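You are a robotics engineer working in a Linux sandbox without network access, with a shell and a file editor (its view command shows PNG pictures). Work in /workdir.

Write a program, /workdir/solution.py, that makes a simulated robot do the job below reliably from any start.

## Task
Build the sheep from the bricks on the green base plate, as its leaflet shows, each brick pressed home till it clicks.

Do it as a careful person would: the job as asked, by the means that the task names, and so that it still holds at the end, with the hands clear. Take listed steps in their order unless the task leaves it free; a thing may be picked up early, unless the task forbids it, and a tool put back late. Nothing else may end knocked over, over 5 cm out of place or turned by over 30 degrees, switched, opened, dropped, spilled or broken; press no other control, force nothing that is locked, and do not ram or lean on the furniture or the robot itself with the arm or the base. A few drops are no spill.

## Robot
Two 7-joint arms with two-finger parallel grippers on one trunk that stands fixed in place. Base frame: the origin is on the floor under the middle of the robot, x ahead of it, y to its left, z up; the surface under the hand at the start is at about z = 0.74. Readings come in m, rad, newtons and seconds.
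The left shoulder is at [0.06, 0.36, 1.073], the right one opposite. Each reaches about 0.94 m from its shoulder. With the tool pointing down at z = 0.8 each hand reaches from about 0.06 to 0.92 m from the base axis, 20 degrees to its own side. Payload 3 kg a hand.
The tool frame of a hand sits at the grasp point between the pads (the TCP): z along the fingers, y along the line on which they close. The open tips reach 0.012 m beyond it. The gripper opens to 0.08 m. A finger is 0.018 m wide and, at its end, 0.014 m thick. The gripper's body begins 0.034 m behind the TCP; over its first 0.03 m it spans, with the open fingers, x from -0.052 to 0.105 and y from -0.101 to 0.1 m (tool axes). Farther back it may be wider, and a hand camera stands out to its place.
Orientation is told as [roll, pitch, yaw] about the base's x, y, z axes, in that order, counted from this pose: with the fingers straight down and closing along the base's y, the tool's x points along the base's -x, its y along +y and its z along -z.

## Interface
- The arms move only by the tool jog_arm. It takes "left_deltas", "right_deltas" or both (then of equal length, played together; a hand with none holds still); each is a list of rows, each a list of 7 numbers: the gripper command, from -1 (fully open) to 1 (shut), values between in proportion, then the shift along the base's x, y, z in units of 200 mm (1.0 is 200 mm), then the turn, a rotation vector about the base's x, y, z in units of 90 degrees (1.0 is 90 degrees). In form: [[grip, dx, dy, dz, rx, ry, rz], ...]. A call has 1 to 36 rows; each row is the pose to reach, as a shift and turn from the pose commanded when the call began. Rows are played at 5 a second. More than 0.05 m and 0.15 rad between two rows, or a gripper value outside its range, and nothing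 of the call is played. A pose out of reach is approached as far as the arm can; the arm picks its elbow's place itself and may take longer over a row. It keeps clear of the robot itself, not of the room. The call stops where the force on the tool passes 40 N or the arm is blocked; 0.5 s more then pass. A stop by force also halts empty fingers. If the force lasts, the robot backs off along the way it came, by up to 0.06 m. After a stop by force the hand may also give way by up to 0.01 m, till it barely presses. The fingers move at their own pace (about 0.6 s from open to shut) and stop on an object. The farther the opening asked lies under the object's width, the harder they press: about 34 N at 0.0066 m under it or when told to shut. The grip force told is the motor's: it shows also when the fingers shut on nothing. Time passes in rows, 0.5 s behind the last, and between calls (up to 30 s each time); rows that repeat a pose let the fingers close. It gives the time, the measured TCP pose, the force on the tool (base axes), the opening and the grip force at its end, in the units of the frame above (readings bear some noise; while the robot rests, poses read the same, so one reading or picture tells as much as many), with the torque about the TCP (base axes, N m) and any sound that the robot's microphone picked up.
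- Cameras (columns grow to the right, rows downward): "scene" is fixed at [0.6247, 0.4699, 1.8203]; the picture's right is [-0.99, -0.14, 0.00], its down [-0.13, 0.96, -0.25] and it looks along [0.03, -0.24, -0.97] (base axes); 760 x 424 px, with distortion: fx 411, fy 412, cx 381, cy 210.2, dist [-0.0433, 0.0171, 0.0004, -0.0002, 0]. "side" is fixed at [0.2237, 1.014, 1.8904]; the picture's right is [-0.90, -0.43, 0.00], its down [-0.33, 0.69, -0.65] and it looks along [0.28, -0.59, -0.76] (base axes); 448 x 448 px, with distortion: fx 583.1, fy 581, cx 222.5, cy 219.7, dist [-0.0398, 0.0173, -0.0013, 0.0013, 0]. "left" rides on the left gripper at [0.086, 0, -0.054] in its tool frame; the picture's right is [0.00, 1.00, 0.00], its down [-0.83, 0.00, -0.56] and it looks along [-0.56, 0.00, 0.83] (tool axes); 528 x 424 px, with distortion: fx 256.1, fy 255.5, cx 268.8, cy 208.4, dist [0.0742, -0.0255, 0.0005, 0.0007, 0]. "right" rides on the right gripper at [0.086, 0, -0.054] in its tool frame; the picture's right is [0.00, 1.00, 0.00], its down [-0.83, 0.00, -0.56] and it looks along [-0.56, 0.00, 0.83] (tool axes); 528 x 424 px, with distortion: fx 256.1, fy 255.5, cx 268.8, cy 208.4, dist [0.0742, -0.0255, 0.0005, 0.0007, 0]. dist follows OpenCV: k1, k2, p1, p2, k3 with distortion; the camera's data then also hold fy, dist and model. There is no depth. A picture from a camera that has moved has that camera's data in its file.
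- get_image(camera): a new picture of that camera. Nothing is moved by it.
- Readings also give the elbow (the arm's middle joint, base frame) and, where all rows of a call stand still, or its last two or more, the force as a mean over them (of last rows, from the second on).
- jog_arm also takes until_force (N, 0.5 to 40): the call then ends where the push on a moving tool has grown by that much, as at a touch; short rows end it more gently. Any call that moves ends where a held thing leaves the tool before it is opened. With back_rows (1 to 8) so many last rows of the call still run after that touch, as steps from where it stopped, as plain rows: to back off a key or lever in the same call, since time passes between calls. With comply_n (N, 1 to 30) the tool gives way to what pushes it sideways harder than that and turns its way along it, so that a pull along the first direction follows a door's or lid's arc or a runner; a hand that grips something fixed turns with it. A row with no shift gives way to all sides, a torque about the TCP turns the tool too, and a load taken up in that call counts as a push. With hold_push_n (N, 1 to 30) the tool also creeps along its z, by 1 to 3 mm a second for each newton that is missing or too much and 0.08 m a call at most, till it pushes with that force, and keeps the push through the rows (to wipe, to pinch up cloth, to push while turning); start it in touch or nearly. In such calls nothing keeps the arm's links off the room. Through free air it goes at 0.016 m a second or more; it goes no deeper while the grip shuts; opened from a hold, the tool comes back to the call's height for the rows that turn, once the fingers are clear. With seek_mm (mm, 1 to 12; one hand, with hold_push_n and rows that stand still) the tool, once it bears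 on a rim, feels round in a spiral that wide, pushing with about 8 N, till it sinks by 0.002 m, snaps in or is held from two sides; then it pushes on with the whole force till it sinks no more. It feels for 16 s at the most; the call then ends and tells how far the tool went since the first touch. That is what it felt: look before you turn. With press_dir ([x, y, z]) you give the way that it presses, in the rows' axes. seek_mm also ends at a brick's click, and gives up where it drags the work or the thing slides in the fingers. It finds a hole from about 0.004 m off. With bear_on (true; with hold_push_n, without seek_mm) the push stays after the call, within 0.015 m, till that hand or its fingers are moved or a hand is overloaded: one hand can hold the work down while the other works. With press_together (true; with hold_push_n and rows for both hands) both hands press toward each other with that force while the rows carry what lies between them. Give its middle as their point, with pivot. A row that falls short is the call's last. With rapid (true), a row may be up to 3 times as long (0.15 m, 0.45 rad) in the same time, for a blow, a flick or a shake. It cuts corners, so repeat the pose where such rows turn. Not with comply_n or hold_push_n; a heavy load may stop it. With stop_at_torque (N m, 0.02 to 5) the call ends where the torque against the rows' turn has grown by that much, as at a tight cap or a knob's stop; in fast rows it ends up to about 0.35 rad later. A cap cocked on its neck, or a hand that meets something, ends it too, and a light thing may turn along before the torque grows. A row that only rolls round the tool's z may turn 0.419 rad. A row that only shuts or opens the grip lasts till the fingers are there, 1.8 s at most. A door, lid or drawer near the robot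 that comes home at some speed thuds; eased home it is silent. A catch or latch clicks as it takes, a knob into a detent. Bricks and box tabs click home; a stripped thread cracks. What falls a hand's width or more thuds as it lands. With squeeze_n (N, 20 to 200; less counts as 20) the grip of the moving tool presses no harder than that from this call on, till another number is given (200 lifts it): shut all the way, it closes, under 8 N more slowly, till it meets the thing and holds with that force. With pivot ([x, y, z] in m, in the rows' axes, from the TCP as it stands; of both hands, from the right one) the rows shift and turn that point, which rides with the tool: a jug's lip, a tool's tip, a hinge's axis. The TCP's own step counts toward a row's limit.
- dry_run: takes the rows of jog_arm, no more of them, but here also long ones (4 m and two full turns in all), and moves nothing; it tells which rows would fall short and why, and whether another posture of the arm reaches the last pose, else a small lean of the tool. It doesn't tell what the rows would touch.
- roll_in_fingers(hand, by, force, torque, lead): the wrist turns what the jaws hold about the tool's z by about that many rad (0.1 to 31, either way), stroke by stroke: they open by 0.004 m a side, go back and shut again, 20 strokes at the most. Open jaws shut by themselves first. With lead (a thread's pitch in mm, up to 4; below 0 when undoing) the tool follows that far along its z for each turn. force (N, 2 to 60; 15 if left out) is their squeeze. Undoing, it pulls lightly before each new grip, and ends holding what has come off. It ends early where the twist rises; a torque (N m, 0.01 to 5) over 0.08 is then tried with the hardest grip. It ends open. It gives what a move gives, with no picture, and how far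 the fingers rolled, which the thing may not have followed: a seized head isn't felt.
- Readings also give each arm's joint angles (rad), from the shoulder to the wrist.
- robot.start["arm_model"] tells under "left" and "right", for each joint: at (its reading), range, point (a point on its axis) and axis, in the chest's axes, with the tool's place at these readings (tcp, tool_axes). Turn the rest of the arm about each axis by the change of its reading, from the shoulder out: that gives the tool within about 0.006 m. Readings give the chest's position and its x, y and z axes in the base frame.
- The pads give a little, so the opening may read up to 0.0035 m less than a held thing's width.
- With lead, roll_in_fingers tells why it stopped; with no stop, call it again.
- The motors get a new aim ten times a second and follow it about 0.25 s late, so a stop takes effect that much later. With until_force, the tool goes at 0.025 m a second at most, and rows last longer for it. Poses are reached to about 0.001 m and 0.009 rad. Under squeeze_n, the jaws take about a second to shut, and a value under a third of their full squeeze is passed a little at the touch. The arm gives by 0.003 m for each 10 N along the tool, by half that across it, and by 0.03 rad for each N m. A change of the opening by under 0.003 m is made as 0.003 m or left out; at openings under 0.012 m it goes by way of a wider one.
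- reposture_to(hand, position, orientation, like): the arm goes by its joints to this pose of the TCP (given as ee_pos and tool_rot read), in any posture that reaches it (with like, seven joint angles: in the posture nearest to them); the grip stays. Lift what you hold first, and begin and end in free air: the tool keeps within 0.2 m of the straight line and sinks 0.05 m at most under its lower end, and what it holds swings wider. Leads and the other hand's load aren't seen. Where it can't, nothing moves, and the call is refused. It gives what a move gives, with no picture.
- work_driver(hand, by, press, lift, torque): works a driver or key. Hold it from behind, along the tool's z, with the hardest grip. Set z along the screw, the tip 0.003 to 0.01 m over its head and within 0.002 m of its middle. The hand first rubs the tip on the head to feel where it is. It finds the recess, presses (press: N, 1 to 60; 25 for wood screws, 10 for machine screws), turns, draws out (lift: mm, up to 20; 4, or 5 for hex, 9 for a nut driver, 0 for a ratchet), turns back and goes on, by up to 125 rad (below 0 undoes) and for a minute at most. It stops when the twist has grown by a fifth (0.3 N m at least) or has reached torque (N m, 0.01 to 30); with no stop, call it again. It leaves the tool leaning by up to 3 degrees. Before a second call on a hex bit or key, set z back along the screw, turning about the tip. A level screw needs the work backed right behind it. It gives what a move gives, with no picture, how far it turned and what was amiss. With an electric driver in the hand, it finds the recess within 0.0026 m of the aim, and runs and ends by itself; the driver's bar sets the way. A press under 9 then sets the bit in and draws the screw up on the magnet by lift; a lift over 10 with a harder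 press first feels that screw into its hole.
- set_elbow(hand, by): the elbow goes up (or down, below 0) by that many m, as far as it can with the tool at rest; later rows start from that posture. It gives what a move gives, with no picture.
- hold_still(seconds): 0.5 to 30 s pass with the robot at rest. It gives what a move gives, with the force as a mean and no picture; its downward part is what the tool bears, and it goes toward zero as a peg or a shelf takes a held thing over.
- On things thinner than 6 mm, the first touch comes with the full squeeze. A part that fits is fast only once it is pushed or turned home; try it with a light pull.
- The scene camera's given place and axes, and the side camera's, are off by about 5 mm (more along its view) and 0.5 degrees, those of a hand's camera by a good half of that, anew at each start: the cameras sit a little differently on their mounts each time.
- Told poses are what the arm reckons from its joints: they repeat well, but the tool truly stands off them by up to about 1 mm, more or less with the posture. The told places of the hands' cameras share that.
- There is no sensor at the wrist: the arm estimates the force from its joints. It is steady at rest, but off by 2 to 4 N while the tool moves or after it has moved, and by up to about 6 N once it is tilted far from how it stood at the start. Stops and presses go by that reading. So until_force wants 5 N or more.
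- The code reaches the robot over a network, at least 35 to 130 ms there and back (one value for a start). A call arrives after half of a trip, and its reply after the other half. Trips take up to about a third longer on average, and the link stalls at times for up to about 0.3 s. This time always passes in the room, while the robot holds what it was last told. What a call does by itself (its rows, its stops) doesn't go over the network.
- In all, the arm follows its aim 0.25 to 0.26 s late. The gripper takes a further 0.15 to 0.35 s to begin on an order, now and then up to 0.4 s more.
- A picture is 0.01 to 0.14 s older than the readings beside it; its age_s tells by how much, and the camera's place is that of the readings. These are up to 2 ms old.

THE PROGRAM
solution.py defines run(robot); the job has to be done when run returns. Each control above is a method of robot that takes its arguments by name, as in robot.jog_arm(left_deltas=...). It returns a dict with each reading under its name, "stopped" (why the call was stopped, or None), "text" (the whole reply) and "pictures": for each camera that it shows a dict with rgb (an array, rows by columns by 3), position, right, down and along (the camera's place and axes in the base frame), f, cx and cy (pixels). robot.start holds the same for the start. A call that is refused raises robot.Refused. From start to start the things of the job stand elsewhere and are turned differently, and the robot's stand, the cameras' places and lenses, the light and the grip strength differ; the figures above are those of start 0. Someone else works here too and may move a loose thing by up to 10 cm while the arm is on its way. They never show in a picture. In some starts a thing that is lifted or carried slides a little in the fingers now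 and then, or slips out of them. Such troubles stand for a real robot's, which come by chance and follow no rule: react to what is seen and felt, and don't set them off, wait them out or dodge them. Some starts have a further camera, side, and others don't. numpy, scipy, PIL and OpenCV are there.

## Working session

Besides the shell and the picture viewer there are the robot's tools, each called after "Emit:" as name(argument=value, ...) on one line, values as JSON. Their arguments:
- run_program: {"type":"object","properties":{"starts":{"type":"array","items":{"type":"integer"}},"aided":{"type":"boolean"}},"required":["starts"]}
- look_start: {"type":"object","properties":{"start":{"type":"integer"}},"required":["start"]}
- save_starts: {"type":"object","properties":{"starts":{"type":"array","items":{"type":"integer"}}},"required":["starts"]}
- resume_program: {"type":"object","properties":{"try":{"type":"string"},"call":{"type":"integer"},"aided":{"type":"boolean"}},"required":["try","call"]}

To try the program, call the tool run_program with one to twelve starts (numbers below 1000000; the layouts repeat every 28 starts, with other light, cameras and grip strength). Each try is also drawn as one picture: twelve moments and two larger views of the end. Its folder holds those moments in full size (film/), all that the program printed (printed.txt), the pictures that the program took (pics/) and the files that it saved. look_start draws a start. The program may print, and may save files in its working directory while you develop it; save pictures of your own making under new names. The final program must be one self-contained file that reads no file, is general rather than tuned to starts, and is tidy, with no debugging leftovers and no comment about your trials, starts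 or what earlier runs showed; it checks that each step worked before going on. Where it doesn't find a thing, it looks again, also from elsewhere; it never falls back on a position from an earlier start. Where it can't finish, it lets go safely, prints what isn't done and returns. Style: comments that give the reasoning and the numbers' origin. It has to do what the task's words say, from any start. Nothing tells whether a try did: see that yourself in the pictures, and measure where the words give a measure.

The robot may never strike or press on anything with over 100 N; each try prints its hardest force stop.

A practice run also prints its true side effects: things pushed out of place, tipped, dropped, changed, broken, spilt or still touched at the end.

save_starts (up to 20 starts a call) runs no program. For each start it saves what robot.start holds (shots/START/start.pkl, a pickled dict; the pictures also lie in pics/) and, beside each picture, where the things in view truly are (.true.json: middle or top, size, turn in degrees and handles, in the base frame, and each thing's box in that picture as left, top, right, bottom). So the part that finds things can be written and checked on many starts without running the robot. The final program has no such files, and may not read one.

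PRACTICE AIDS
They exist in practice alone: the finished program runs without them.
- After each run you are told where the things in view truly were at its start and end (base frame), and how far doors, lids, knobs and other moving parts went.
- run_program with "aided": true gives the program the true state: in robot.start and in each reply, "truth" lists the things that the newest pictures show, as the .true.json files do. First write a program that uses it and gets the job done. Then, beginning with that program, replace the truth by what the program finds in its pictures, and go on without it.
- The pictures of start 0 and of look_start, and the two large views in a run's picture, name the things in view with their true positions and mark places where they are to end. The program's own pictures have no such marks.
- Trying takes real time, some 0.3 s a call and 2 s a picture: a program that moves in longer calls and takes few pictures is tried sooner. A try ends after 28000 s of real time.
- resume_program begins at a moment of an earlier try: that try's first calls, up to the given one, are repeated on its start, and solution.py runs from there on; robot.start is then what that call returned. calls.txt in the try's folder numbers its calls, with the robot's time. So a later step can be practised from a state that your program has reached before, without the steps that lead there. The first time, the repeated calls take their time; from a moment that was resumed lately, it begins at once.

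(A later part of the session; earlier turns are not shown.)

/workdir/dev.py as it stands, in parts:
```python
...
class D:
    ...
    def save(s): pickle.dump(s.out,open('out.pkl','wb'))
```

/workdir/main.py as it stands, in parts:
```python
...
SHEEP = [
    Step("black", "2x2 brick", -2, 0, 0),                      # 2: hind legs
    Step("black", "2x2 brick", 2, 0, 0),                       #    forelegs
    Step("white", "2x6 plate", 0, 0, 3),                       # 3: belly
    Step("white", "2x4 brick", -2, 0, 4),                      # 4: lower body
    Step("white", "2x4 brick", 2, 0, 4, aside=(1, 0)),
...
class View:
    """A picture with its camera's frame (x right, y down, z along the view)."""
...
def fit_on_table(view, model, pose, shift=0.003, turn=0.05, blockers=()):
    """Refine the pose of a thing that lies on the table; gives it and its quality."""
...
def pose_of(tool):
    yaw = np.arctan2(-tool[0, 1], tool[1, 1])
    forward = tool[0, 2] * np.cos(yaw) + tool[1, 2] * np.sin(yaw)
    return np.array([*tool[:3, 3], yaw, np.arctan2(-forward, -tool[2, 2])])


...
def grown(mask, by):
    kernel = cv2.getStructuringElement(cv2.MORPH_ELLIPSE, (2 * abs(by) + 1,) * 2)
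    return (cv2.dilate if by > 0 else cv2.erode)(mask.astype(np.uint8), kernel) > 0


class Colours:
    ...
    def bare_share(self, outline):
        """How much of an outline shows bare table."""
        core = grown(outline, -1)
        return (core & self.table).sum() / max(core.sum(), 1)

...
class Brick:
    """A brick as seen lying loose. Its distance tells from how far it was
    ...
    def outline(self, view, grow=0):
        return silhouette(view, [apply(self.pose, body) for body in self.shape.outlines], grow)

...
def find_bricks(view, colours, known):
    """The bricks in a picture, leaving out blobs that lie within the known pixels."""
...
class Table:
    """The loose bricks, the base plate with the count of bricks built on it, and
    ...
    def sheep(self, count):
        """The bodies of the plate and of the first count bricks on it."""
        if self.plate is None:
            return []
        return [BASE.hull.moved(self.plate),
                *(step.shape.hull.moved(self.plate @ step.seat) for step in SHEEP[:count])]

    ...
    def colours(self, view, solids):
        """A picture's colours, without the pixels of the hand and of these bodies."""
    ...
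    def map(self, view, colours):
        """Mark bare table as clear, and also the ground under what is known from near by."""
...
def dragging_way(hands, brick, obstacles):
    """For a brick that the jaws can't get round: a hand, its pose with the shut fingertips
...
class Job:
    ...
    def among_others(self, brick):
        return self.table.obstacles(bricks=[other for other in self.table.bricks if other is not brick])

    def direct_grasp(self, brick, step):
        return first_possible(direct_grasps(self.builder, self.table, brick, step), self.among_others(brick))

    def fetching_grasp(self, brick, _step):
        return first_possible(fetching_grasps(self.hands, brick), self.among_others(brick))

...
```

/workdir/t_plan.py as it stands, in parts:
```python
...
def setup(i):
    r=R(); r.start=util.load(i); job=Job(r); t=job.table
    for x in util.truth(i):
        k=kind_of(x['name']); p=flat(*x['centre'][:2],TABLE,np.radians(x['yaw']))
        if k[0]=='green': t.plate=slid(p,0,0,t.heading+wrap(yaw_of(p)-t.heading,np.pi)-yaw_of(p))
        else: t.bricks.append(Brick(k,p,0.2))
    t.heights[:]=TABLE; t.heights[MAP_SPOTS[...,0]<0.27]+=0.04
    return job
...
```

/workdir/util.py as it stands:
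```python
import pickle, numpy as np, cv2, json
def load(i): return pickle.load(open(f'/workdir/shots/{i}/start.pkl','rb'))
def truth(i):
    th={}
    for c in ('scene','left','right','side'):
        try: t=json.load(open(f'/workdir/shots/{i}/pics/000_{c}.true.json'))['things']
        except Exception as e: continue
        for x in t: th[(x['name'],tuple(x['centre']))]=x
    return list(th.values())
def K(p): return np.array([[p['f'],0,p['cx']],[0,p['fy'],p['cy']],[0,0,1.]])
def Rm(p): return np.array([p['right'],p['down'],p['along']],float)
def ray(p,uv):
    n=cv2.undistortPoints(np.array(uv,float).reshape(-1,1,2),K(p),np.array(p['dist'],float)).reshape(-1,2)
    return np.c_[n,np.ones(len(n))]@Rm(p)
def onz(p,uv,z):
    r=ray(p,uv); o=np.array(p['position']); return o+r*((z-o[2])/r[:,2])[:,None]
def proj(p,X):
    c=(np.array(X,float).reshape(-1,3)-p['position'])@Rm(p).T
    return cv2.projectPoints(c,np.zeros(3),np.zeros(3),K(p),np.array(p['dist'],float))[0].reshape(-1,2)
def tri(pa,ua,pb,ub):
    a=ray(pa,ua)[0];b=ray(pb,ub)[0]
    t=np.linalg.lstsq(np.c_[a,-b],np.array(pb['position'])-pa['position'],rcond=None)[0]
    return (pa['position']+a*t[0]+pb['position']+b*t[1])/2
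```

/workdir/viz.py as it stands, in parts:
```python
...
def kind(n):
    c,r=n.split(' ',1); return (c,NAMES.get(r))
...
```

View /workdir/o_map.png

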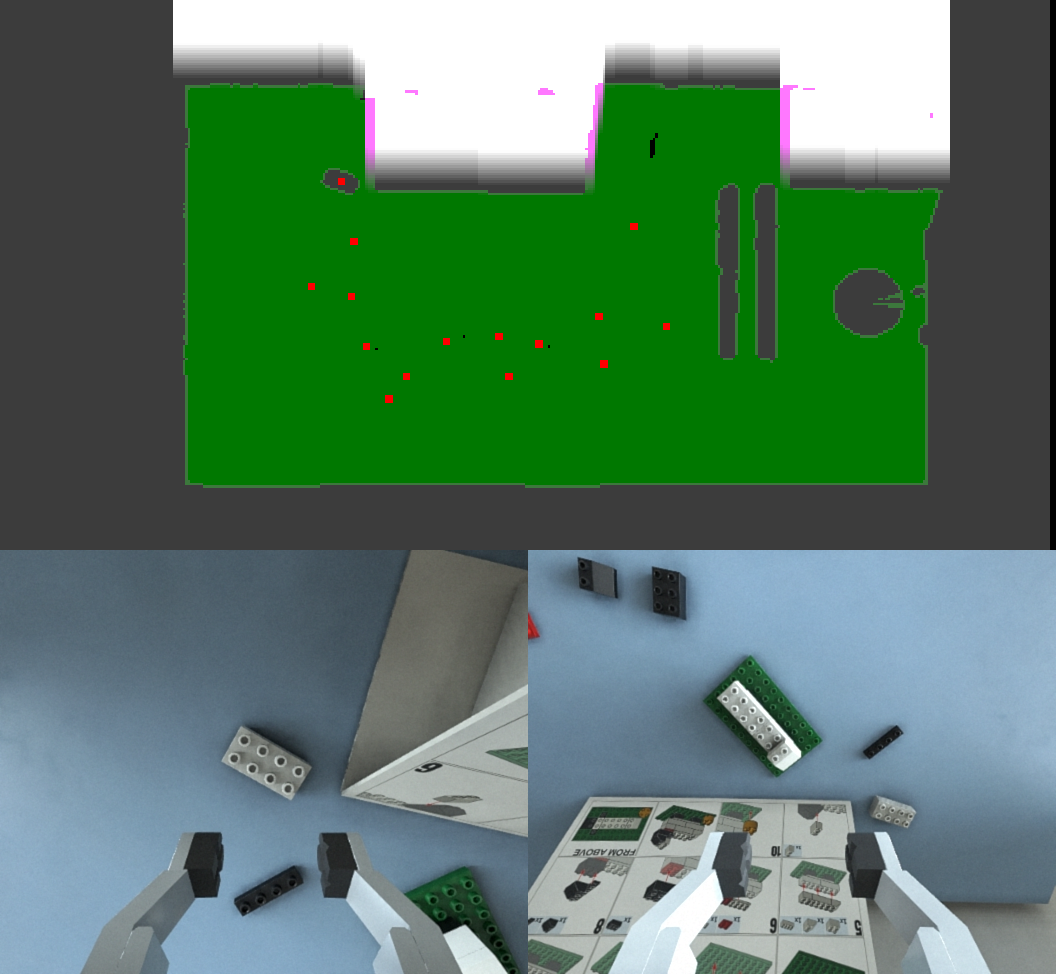

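```bash
cd /workdir && cat > t_196.py <<'E'
from main import *
import pickle,sys
from PIL import Image
run='039_start196'
d=pickle.load(open(f'runs/{run}/table.pkl','rb'))
t=Table(); t.clear=d['clear']; t.heights=d['heights']; t.plate=d['plate']; t.bricks=[Brick(k,p,dist) for k,p,dist,_ in d['bricks']]
tiles=[]
for k in map(int,sys.argv[1:]):
    v=pickle.load(open(f'runs/{run}/v{k:03d}.pkl','rb')); view=View(v['pic'],v['tool'],v['mount'],v['opening']); t.built=v['built']
    c=t.colours(view,t.sheep(t.built)[1:])
    b=[b for b in t.bricks if np.linalg.norm(b.place[:2]-(0.832,0.516))<0.02][0]
    pose,q=fit_on_table(view,b.shape.model,b.pose,0.004,0.18); n=Brick(b.kind,pose,0.2); o=n.outline(view)
    ring=grown(o,7)&~grown(o,3)&~c.hidden; core=grown(o,-1)
    print(k,'d',np.linalg.norm(view.eye-n.place).round(2),'q',round(q,2),'bare',round(c.bare_share(o),2),'white',round(c.masks['white'][core].mean(),2),'black',round(c.masks['black'][core].mean(),2),'ring table',round(c.table[ring].mean(),2),[(x.kind,x.place[:2].round(2)) for x in find_bricks(view,c,np.zeros_like(o))])
    im=view.image.astype(np.uint8).copy(); m=np.zeros_like(im); m[c.table]=(60,90,140); m[c.masks['white']]=255; m[c.masks['black']]=(90,0,90); m[c.masks['green']]=(0,160,0); m[c.hidden]=(40,40,0)
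    tiles.append(np.vstack([im,m]))
Image.fromarray(np.hstack(tiles[:3])).save('o_196.png')
E
python t_196.py 11 64 82 83 84 85 86 87
```

```text
11 d 0.21 q 0.69 bare 0.0 white 1.0 black 0.0 ring table 0.86 [(('black', '1x4 plate'), array([0.71, 0.49]))]
64 d 0.21 q 0.7 bare 0.0 white 1.0 black 0.0 ring table 0.86 [(('black', '1x4 plate'), array([0.72, 0.49]))]
82 d 0.21 q 0.71 bare 0.0 white 1.0 black 0.0 ring table 0.86 [(('black', '1x4 plate'), array([0.72, 0.5 ]))]
83 d 0.15 q 0.73 bare 0.0 white 0.99 black 0.01 ring table 0.87 [(('black', '1x4 plate'), array([0.72, 0.5 ]))]
84 d 0.29 q 0.75 bare 0.0 white 1.0 black 0.0 ring table 1.0 [(('black', '1x4 plate'), array([0.72, 0.5 ])), (('white', '2x4 brick'), array([0.83, 0.52]))]
85 d 0.4 q 0.71 bare 0.0 white 0.58 black 0.01 ring table 1.0 [(('black', 'slope'), array([0.51, 0.12])), (('black', '2x3 brick'), array([0.53, 0.2 ])), (('black', '1x4 plate'), array([0.72, 0.5 ]))]
86 d 0.22 q 0.78 bare 0.0 white 0.52 black 0.0 ring table 1.0 [(('black', '1x4 plate'), array([0.72, 0.5 ]))]
87 d 0.22 q 0.78 bare 0.0 white 0.52 black 0.0 ring table 1.0 [(('black', '1x4 plate'), array([0.72, 0.5 ]))]
```

View /workdir/o_196.png

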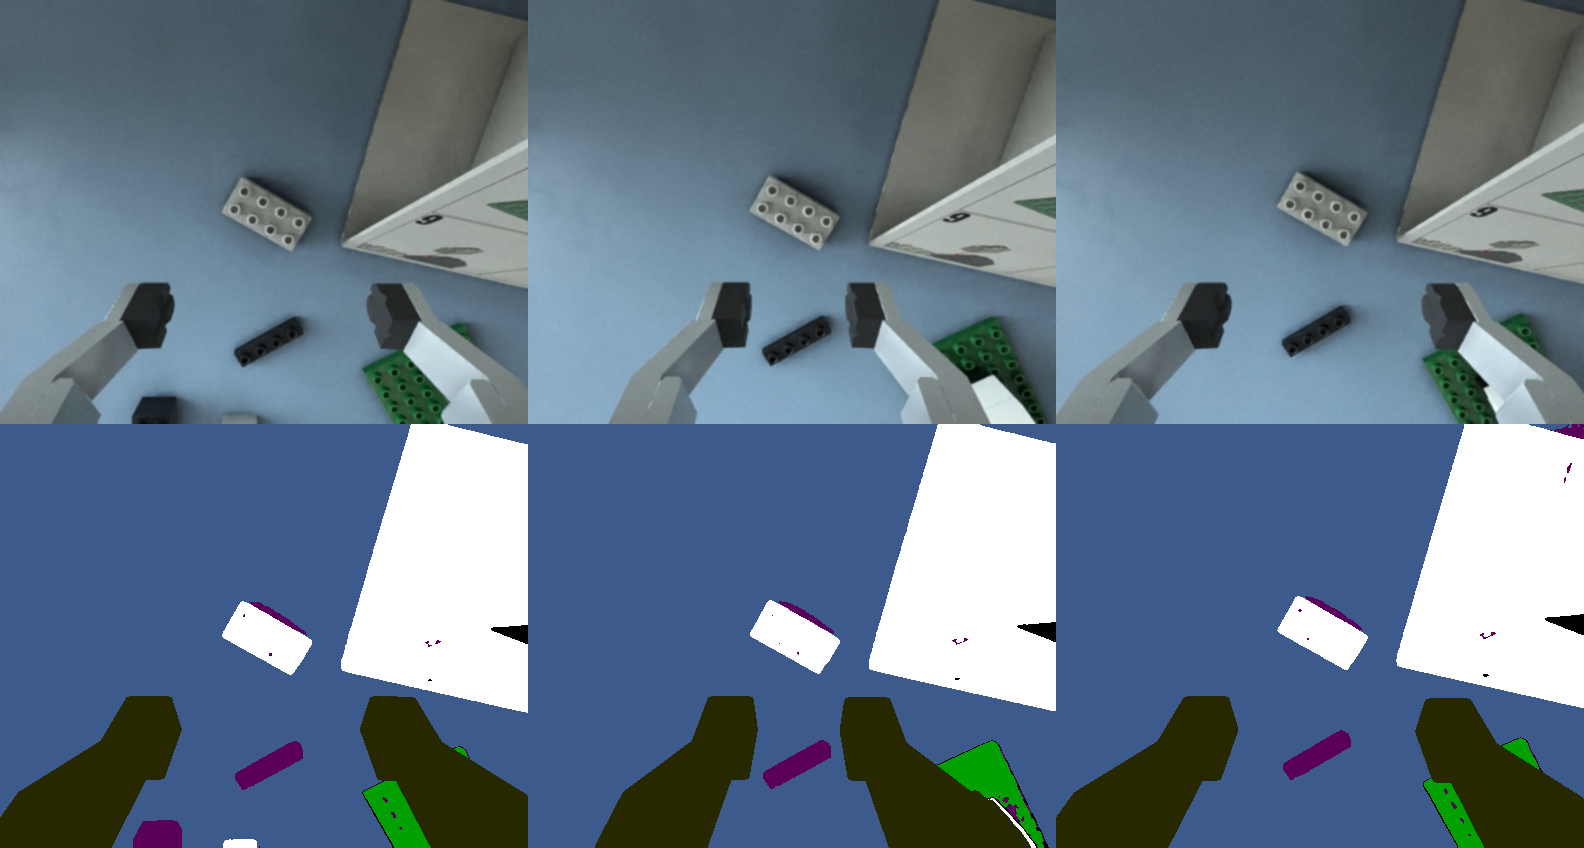

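```bash
cd /workdir && awk '/v81\]/{f=1} f' runs/039_start196/log.txt | grep -v "^.*\] \(shut\|laid\|hover\)" | head -16 | cut -c1-150; cat >> t_196.py <<'E'
from t_plan import setup
job=setup(0); t2=job.table; t2.clear=t.clear.copy(); t2.heights=t.heights; t2.plate=v['plate']; t2.built=6
t2.bricks=[Brick(b.kind,b.pose,0.2) for b in t.bricks if np.linalg.norm(b.place[:2]-(0.832,0.516))<0.02 or b.kind[1]=='1x4 plate']
v=pickle.load(open(f'runs/{run}/v064.pkl','rb')); view=View(v['pic'],v['tool'],v['mount'],v['opening'])
t2.map(view,t2.colours(view,t2.sheep(6)[1:]))
b=[b for b in t2.bricks if b.kind[0]=='white'][0]
g=job.direct_grasp(b,SHEEP[6]); f=job.fetching_grasp(b,SHEEP[6]); print('direct',g and g.pose,'fetch',f and f.pose, 'drag',dragging_way(job.hands,b,job.among_others(b)))
v=pickle.load(open(f'runs/{run}/v086.pkl','rb')); view=View(v['pic'],v['tool'],v['mount'],v['opening']); print(v['side'],pose_of(v['tool']))
E
python t_196.py 84 85 86 | tail -2; ls t_det.py t_feat.py; sed -n 1,30p t_det.py
```

```text
[425 v81] table 9 far 1 doubt 0 plate [0.683 0.311] 
[429 v81] lay down [0.72  0.5   0.753 0.763 0.   ] 
[441 v82] table 9 far 1 doubt 0 plate [0.683 0.311] 
[444 v83] table 9 far 1 doubt 0 plate [0.683 0.311] 
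[444 v83] SNAG the white 2x4 brick can't be got at
[448 v84] table 9 far 1 doubt 0 plate [0.683 0.311] 
[451 v85] table 9 far 1 doubt 0 plate [0.683 0.311] 
[451 v85] ===== 6 white 2x4 brick
[451 v85] pick black 1x4 plate left [0.72  0.5   0.753 0.764 0.   ] opening 0.071
[454 v86] table 9 far 1 doubt 0 plate [0.682 0.31 ] 
[458 v86] lay down [ 0.72   0.5    0.753  0.766 -0.002] 
[464 v86] pick black 1x4 plate left [0.72  0.5   0.753 0.766 0.   ] opening 0.071
[467 v87] table 9 far 1 doubt 0 plate [0.682 0.31 ] 
[471 v87] lay down [ 0.72   0.5    0.753  0.775 -0.002] 
[477 v87] pick black 1x4 plate left [0.72  0.5   0.753 0.775 0.   ] opening 0.071
[480 v88] table 9 far 1 doubt 0 plate [0.682 0.31 ] 
direct None fetch [ 0.8276  0.518   0.7585 -0.328   0.    ] drag (<main.Hand object at 0x7fd01ee2ea50>, array([ 0.834 ,  0.5159,  0.7779, -0.0108, -0.4363]), array([-0.0588, -0.0118, -0.    ,  0.    ,  0.    ]))
left [ 0.7197  0.4999  0.8027  0.766  -0.002 ]
t_det.py
t_feat.py
from main import *
import util,pickle,sys,time
from viz import sheet,tool_of,kind
def likely(v):
    u,w=np.meshgrid(np.arange(v.size[0]),np.arange(v.size[1])); g=v.on_level(np.c_[u.ravel(),w.ravel()],0.74).reshape(*u.shape,3)
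    return (g[...,0]>0.3)&(g[...,0]<0.78)&(g[...,1]>-0.1)&(g[...,1]<0.7)
def check(v,T,tag):
    t0=time.time(); C=Colours(v,silhouette(v,[s.corners for s in v.fingers],4),likely(v)); F=find_bricks(v,C,np.zeros_like(C.table)); ok=0; out=[]; used=set()
    for b in F:
        j=min(range(len(T)),key=lambda j:np.linalg.norm(np.array(T[j]['centre'][:2])-b.pose[:2,3])); t=T[j]; d=np.linalg.norm(np.array(t['centre'][:2])-b.pose[:2,3]); dy=np.degrees(wrap(yaw_of(b.pose)-np.radians(t['yaw']),b.shape.period))
        if d<0.03: used.add(j)
        if kind(t['name'])==b.kind and d<0.008 and abs(dy)<8: ok+=1; S.append((b.quality,b.score,d,b.distance))
        elif b.whole: out.append(f"   {b.kind} q{b.quality:.2f} s{b.score:.2f} dist {b.distance:.2f} at {b.pose[:2,3].round(2)} true {kind(t['name'])} d {d:.3f} dyaw {dy:.0f}")
    for j,t in enumerate(T):
        p=v.project(np.array(t['centre']))
        if j not in used and v.inside(p,25) and not grown(C.hidden,20)[int(p[1]),int(p[0])] and np.linalg.norm(v.eye-t['centre'])<0.7: out.append(f"   missed {t['name']} {np.linalg.norm(v.eye-t['centre']):.2f}")
    print(tag,'ok',ok,'of',len(F),f'{time.time()-t0:.1f}s'); [print(o) for o in out]
S=[]
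if __name__=='__main__':
    for run in ('008_start1','008_start18'):
        for x in pickle.load(open(f'runs/{run}/out.pkl','rb'))[:3]:
            T=tool_of(x['r'],'left'); v=View(x['pic'],T,inverse(T)@told_camera(x['pic']),0.08); v=View(x['pic'],T,fit_mount(v,0.08)[0],0.08); check(v,util.truth(int(run[9:])),run)
    for i in range(0,28,2):
        s=util.load(i); h='left'; T=tool_of(s,h); v=View(s['pictures'][h],T,inverse(T)@told_camera(s['pictures'][h]),0.08); v=View(s['pictures'][h],T,fit_mount(v,0.08)[0],0.08); check(v,util.truth(i),i)
    print(np.percentile(S,[1,10,50,90,99],axis=0).round(4))
```

View /workdir/o_196.png

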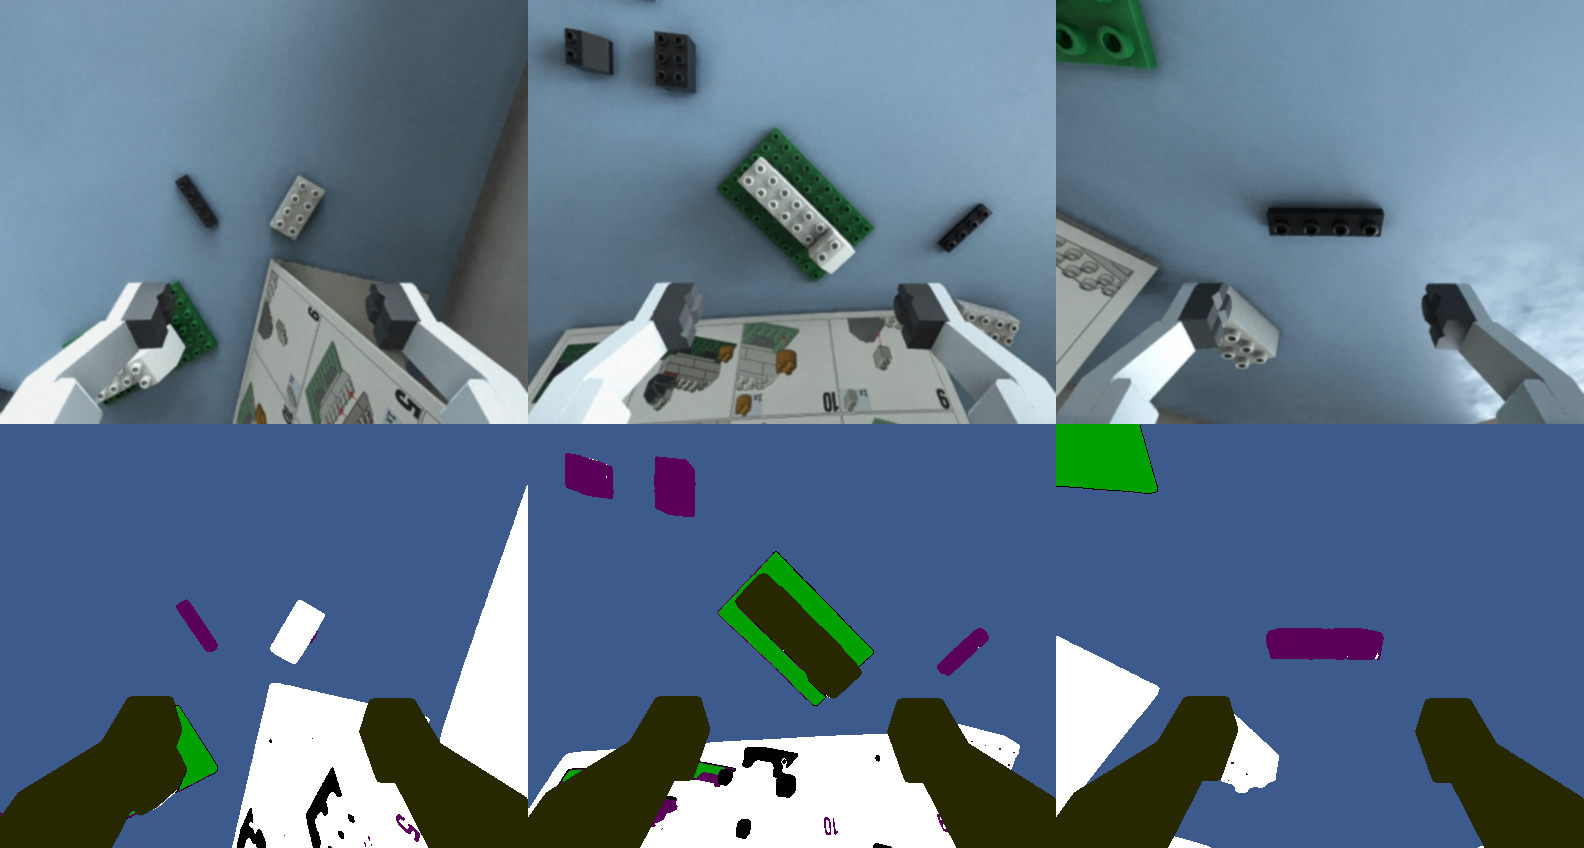

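```bash
cd /workdir && grep -E "=====|levelled|over |confirm|sight|held" runs/039_start198/log.txt | awk '/=====/{printf "\n%s %s %s %s:",$4,$5,$6,$7} /levelled/{printf " LEV %s %s %s (%s %s %s)",$4,$5,$6,$8,$9,$10} /over /{printf " %s",$4} /confirm/{printf " OK"}'; echo; grep -E "=====|sight|over |press off|eased|held" runs/039_start198/log.txt | awk '/===== 13/{f=1} f' | head -32 | cut -c1-150
```

```text
0 black 2x2 brick: LEV 0.04 0.10 0.37 (-2 1 1) 0.8 0.89 0.0,0.0 OK
1 black 2x2 brick: 0.84 0.0,0.0 0.8,0.0 -0.8,0.0 0.0,0.8 -0.0,-0.8
1 black 2x2 brick: 0.87 0.0,0.0 OK
2 white 2x6 plate: 0.6 0.85 0.0,0.0 OK
3 white 2x4 brick: 0.79 0.0,0.0 OK
4 white 2x4 brick: 0.82
4 white 2x4 brick: 0.85
4 white 2x4 brick: 0.85 0.87 0.0,0.0 OK
5 white slope : 0.83 0.0,0.0 0.8,0.0 -0.8,0.0 OK
6 white 2x4 brick: 0.84 0.0,0.0 OK
7 white 2x2 brick: 0.77 0.0,0.0 0.8,0.0 OK
8 white 2x4 plate: 0.88 0.0,0.0 0.8,0.0 -0.8,0.0 OK
9 red 2x2 plate: 0.89 0.0,0.0 OK
10 black 2x3 brick: 0.83 0.0,0.0 OK
11 black 1x4 plate: 0.76 0.0,0.0 OK
12 black slope : 0.84 0.0,0.0 0.8,0.0 -0.8,0.0 0.0,0.8 OK
13 white 1x2 brick: 0.81 0.0,0.0 0.8,0.0 -0.8,0.0 0.0,0.8 -0.0,-0.8
13 white 1x2 brick: 0.78 0.0,0.0 0.8,0.8 -0.8,-0.8 -0.8,0.8 0.8,-0.8
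13 white 1x2 brick: 0.78 0.0,0.0 0.0,1.6 -0.0,-1.6 OK
14 yellow round brick: 0.71 0.0,0.0 OK
[667 v138] ===== 13 white 1x2 brick
[671 v139] hover 0.81 True
[678 v140] held 0.79 slid 0.78 0.1 swivel 0.73 -4.20 0.00 2.80 | -0 60 0
[678 v140] sight -0.29 0.38 30.99 | 2 -2 4 TRUE [-0.  1. 31.] tilt 0
[681 v141] held 0.79 slid 0.78 0.1 swivel 0.7 -2.80 0.00 2.10 | -0 60 0
[681 v141] sight -0.61 3.10 9.49 | 2 -2 4 TRUE [ 0.  4. 10.] tilt 0
[683 v141] over 0.0,0.0 off [0.8 0.  0.4 4.  2. ] to home [0.43 0.07 5.8  4.35 2.  ] F [ 0.2  0.2 -1.7] o 0.0308 ['click']
[685 v141] press off [ 2.   0.   5.1 -3.  -0. ] to home [ 1.03 -0.01  4.1  -2.66 -0.  ] F [-0.3  0.7 10.1] o 0.0308 []
[686 v141] press off [ 2.9 -0.3  8.  -3.  -0. ] to home [ 0.93 -0.11  4.1  -2.66 -0.  ] F [ 0.6  0.8 14.3] o 0.0308 []
[687 v141] press off [ 3.3 -0.4  9.2 -3.  -1. ] to home [ 1.03 -0.11  4.1  -2.66 -1.  ] F [-0.6  0.9 18.7] o 0.0308 []
[688 v141] eased off [ 0.8  0.   0.2 -1.   3. ] to home [ 1.83 -0.11  4.   -3.65  2.  ] F [ 1.  -0.4  0.2] o 0.0308 []
[696 v145] held 0.77 slid 0.77 0.1 swivel 0.7 -2.80 0.00 2.10 | -0 60 0
[696 v145] sight -0.76 2.50 9.39 | 2 -0 -4 TRUE [-1.  3. 10.] tilt 0
[698 v145] over 0.8,0.0 off [ 1.  -0.1 -0.1 -4.   2. ] to home [ 0.58  0.79  5.3  -3.66  2.  ] F [ 0.4 -0.9 -1.2] o 0.0308 []
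[700 v145] press off [ 2.  -0.3  4.9 -6.  -0. ] to home [ 0.93 -0.29  3.9  -5.65 -0.  ] F [-0.7 -0.5 10.3] o 0.0308 []
[701 v145] press off [ 3.  -0.4  7.8 -6.   0. ] to home [ 0.83 -0.29  3.8  -5.66  0.  ] F [ 0.4  0.  14.3] o 0.0308 []
[702 v145] press off [ 3.2 -0.7  9.2 -6.  -0. ] to home [ 0.63 -0.39  3.8  -5.66 -0.  ] F [ 1.2  0.5 17.9] o 0.0308 []
[703 v145] eased off [0.  0.  0.5 0.  2. ] to home [ 0.63 -0.39  4.   -5.66  2.  ] F [ 0.3 -0.7 -0.4] o 0.0308 []
[711 v149] held 0.76 slid 0.77 0.1 swivel 0.71 -4.20 0.00 2.80 | -0 60 -0
[711 v149] sight -0.54 2.35 8.89 | 2 -0 -3 TRUE [0. 3. 9.] tilt 0
[713 v149] over -0.8,0.0 off [ 0.6 -0.5  0.7 -3.   2. ] to home [ 0.25 -1.18  6.1  -2.54  2.  ] F [-0.3 -0.4 -0.2] o 0.0308 []
[715 v149] press off [ 1.4 -0.8  4.9 -3.  -0. ] to home [ 0.61 -0.46  3.9  -2.54 -0.  ] F [-0.4 -0.7 10.6] o 0.0308 []
[716 v149] press off [ 2.2 -0.8  7.9 -3.  -0. ] to home [ 0.51 -0.46  3.9  -2.55 -0.  ] F [ 0.5 -0.3 14.4] o 0.0308 []
[717 v149] press off [ 2.6 -0.9  9.7 -3.  -0. ] to home [ 0.51 -0.46  3.9  -2.55 -0.  ] F [-0.8 -0.3 19. ] o 0.0308 []
[718 v149] eased off [ 0.1 -0.1  0.5 -0.   2. ] to home [ 0.61 -0.56  4.1  -2.54  2.  ] F [ 0.5  0.7 -0.1] o 0.0308 []
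[726 v153] held 0.77 slid 0.77 0.1 swivel 0.69 -2.80 0.00 2.10 | 0 60 0
[726 v153] sight -0.86 2.17 9.29 | 2 -0 -3 TRUE [-1.  3. 10.] tilt 0
[728 v153] over 0.0,0.8 off [ 0.8 -0.3  0.5 -4.   2. ] to home [-0.43 -0.28  5.9  -4.26  2.  ] F [ 0.2 -0.4 -0.5] o 0.0308 []
[730 v153] press off [ 2.2 -0.5  5.  -3.  -2. ] to home [ 0.97 -0.42  4.   -3.27 -2.  ] F [-1.4  0.6 11.4] o 0.0308 []
[731 v153] press off [ 3.2 -0.8  7.8 -4.  -0. ] to home [ 0.77 -0.42  4.   -4.27 -0.  ] F [-0.2 -1.5 15.2] o 0.0308 []
[732 v153] press off [ 3.5 -0.5  9.  -4.  -2. ] to home [ 0.57 -0.32  3.9  -4.29 -2.  ] F [ 1.  -1.2 18.7] o 0.0308 []
[733 v153] eased off [ 0.1 -0.1  0.6  0.   2. ] to home [ 0.67 -0.42  4.2  -4.26  0.  ] F [-0.1 -0.1  0.9] o 0.0308 []
```

```bash
cd /workdir && cat > t_off.py <<'E'
import glob,re,sys,numpy as np
np.set_printoptions(suppress=True,precision=2,linewidth=200)
rows=[]
def vec(s): return np.array(s.split(),float)
pat=re.compile(r'off \[([^\]]*)\] to home \[([^\]]*)\]')
for d in sorted(glob.glob('runs/0[23]*')):
    if not any(d[5:8]==r for r in sys.argv[1:]): continue
    try: L=open(d+'/log.txt').read().splitlines()
    except: continue
    for i,l in enumerate(L):
        m=l.split('] ',1)[-1]
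        if m.startswith('====='): step=int(m.split()[1])
        if m.startswith('over 0.0,0.0'):
            o=pat.search(m); t=next((pat.search(x) for x in L[i+1:i+3] if '] touch' in x),None); e=next((x for x in L[i+1:i+16] if '] eased' in x),None)
            if t and e: rows.append((d,step,vec(o[1]),vec(t[1]),'click' in e))
off=np.array([r[2][:2] for r in rows]); ok=np.array([r[4] for r in rows]); n=np.linalg.norm(off,axis=1); tn=np.linalg.norm([r[3][:2] for r in rows],axis=1)
print(len(rows),'first tries, missed',(~ok).sum(),'mean off',off.mean(0),'sd',off.std(0), 'corr over/touch', [np.corrcoef(off[:,k],[r[3][k] for r in rows])[0,1].round(2) for k in (0,1)])
for a,b in ((0,.25),(.25,.45),(.45,.65),(.65,.85),(.85,3)):
    s=(n>=a)&(n<b); t=(tn>=a)&(tn<b); print(a,b,'over',s.sum(),round(1-ok[s].mean(),3),'touch',t.sum(),round(1-ok[t].mean(),3))
for d in sorted({r[0] for r in rows})[-24:]:
    s=np.array([r[0]==d for r in rows]); print(d[5:],off[s].mean(0),off[s].std(0),(~ok[s]).sum(),end=' | ')
E
python t_off.py 027 028 029 030 033 034 038 039
```

```text
679 first tries, missed 35 mean off [-0.04  0.01] sd [0.33 0.31] corr over/touch [np.float64(0.72), np.float64(0.69)]
0 0.25 over 186 0.016 touch 184 0.033
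0.25 0.45 over 262 0.019 touch 298 0.017
0.45 0.65 over 156 0.083 touch 131 0.053
0.65 0.85 over 54 0.167 touch 47 0.17
0.85 3 over 21 0.238 touch 19 0.474
```

```bash
cd /workdir; grep -E "over " runs/039_start198/log.txt | sed 's/.*over \([^ ]*\) off \[\([^]]*\)\].*/\2/' | awk '{printf "(%s %s %s) ",$1,$2,$3}'; echo; grep -E "^(679|680|682|683|684|697|698|712|713|727|728) " runs/039_start198/joints.txt | cut -c1-130
```

```text
([60 v19] hover) ([73 v20] hover) (0. -0.1 -0.3) ([96 v24] hover) (-0.6 0.4 -0.4) (-0.8 -0.2 -0.8) (0.2 0.2 -0.9) (-0.3 0.6 -0.3) (-0.5 -0.3 -0.7) ([183 v46] hover) (-0.1 -0.2 -0.5) ([208 v50] hover) ([225 v51] hover) (-0.1 0.2 -0.6) ([250 v55] hover) (-0.7 -0.2 -0.4) ([273 v59] hover) ([308 v67] hover) ([319 v70] hover) ([332 v71] hover) (0.4 -0.2 0.4) ([357 v75] hover) (0.8 0.2 0.1) (0.9 0.2 0.3) (0.4 -0.2 0.6) ([410 v87] hover) (0.5 0. 0.5) ([436 v91] hover) (1. 0. 0.1) (0.6 -0.2 0.3) ([476 v99] hover) (1.1 -0.2 0.9) (1.1 -0.6 0.) (0.7 0. 0.8) ([530 v111] hover) (0.5 -0.1 0.6) ([553 v115] hover) (0.7 -0.2 0.5) ([575 v119] hover) (0.7 -0.4 0.4) ([597 v123] hover) (0.9 -0.1 0.4) (0.8 -0.3 0.5) (1. -0.5 0.3) (0.9 -0.4 0.3) ([671 v139] hover) (0.8 0. 0.4) (1. -0.1 -0.1) (0.6 -0.5 0.7) (0.8 -0.3 0.5) (0.9 -0.5 0.4) ([766 v161] hover) (0.4 -0.6 0.2) (0.9 -0.4 0.4) (1. -0.9 0.2) (0.6 -0.4 -0.3) (0.8 -0.5 0.1) ([861 v183] hover) (0.1 -0.4 -0.3) (0.1 0. 0.6) (0.6 -0.4 0.6) ([915 v195] hover) (0.2 -0.1 0.) 
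679 jog l [0.5319, 0.3248, 0.8876] [0.002, 0.0, 1.628] [0.279, 0.105, -0.201, 2.487, 0.04, 0.553, 1.674] [0.1741, 0.3439, 1.3791]
680 jog l [0.5325, 0.3245, 0.8703] [0.002, 0.0, 1.628] [0.278, 0.15, -0.195, 2.489, 0.059, 0.508, 1.66] [0.1869, 0.341, 1.3729]
682 jog l [0.5322, 0.3257, 0.8665] [0.002, 0.0, 1.628] [0.274, 0.161, -0.194, 2.489, 0.065, 0.499, 1.655] [0.19, 0.3401, 1.3721]
683 jog l [0.5321, 0.3276, 0.8666] [0.002, 0.0, 1.628] [0.272, 0.159, -0.195, 2.491, 0.065, 0.497, 1.651] [0.1901, 0.3411, 1.3721]
684 jog l [0.5324, 0.3276, 0.865] [0.0, -0.002, 1.621] [0.272, 0.164, -0.194, 2.491, 0.063, 0.49, 1.644] [0.1911, 0.3401, 1.3721]
697 jog l [0.5323, 0.3262, 0.8669] [0.0, -0.002, 1.62] [0.274, 0.159, -0.194, 2.491, 0.063, 0.497, 1.648] [0.189, 0.34, 1.3721]
698 jog l [0.5321, 0.3282, 0.8661] [0.002, 0.0, 1.622] [0.271, 0.161, -0.195, 2.491, 0.063, 0.496, 1.642] [0.19, 0.3409, 1.3722]
712 jog l [0.5323, 0.3242, 0.8665] [0.0, 0.0, 1.62] [0.276, 0.159, -0.192, 2.489, 0.063, 0.497, 1.651] [0.19, 0.34, 1.3719]
713 jog l [0.5321, 0.3263, 0.8669] [0.0, 0.0, 1.62] [0.272, 0.159, -0.194, 2.491, 0.063, 0.497, 1.648] [0.189, 0.34, 1.372]
727 jog l [0.5315, 0.3253, 0.8666] [0.002, 0.0, 1.62] [0.274, 0.159, -0.192, 2.492, 0.061, 0.496, 1.649] [0.189, 0.3398, 1.3721]
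728 jog l [0.5313, 0.3274, 0.8667] [0.0, 0.0, 1.62] [0.272, 0.157, -0.194, 2.494, 0.063, 0.496, 1.646] [0.1888, 0.341, 1.3721]
```

```bash
cd /workdir && cat > t_off2.py <<'E'
import glob,re,sys,numpy as np
np.set_printoptions(suppress=True,precision=2,linewidth=200)
pat=re.compile(r'off \[([^\]]*)\]'); segs=[]
for d in sorted(glob.glob('runs/0[23]*')):
    if not any(d[5:8]==r for r in sys.argv[1:]): continue
    try: L=open(d+'/log.txt').read().splitlines()
    except: continue
    cur=[]; why='start'; side='left'
    for l in L+['] reply stopped END']:
        m=l.split('] ',1)[-1]
        if m.startswith('pick'): side='right' if ' right ' in m else 'left'
        if (m.startswith('reply') and not m.startswith('reply None')) or m.startswith('untangle'):
            if len(cur)>=6: segs.append((d[5:],why,len(cur),np.mean(cur,0)))
            cur=[]; why='slip' if 'left the tool' in m else 'force' if '40 N' in m else 'touch' if 'stop' in m or 'push' in m else m[:30]
        if m.startswith(('over','shut')) and side=='left': cur.append(np.array(pat.search(m)[1].split(),float)[:3])
for why in sorted({s[1] for s in segs}):
    S=[s for s in segs if s[1]==why]; M=np.array([s[3] for s in S]); print(why,len(S),'mean n',np.mean([s[2] for s in S]).round(),'rms of segment means',np.sqrt((M**2).mean(0)),'max',np.abs(M).max(0))
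for s in segs:
    if np.abs(s[3][:2]).max()>0.38: print(*s)
E
python t_off2.py 027 028 029 030 033 034 038 039
```

```text
force 9 mean n 17.0 rms of segment means [0.43 0.38 0.17] max [0.83 0.75 0.3 ]
slip 20 mean n 14.0 rms of segment means [0.2  0.17 0.12] max [0.63 0.43 0.32]
start 47 mean n 26.0 rms of segment means [0.12 0.14 0.17] max [0.29 0.3  0.5 ]
029_start36 force 14 [ 0.83 -0.06 -0.19]
030_start67 force 13 [-0.3   0.44 -0.3 ]
038_start172 force 24 [-0.56 -0.2  -0.08]
038_start179 force 18 [ 0.48 -0.13 -0.09]
038_start179 force 11 [-0.52 -0.22 -0.03]
039_start179 force 8 [ 0.23  0.64 -0.05]
039_start191 slip 10 [-0.1  -0.43  0.05]
039_start196 force 16 [ 0.11 -0.75 -0.15]
039_start198 slip 45 [ 0.63 -0.24  0.32]
```

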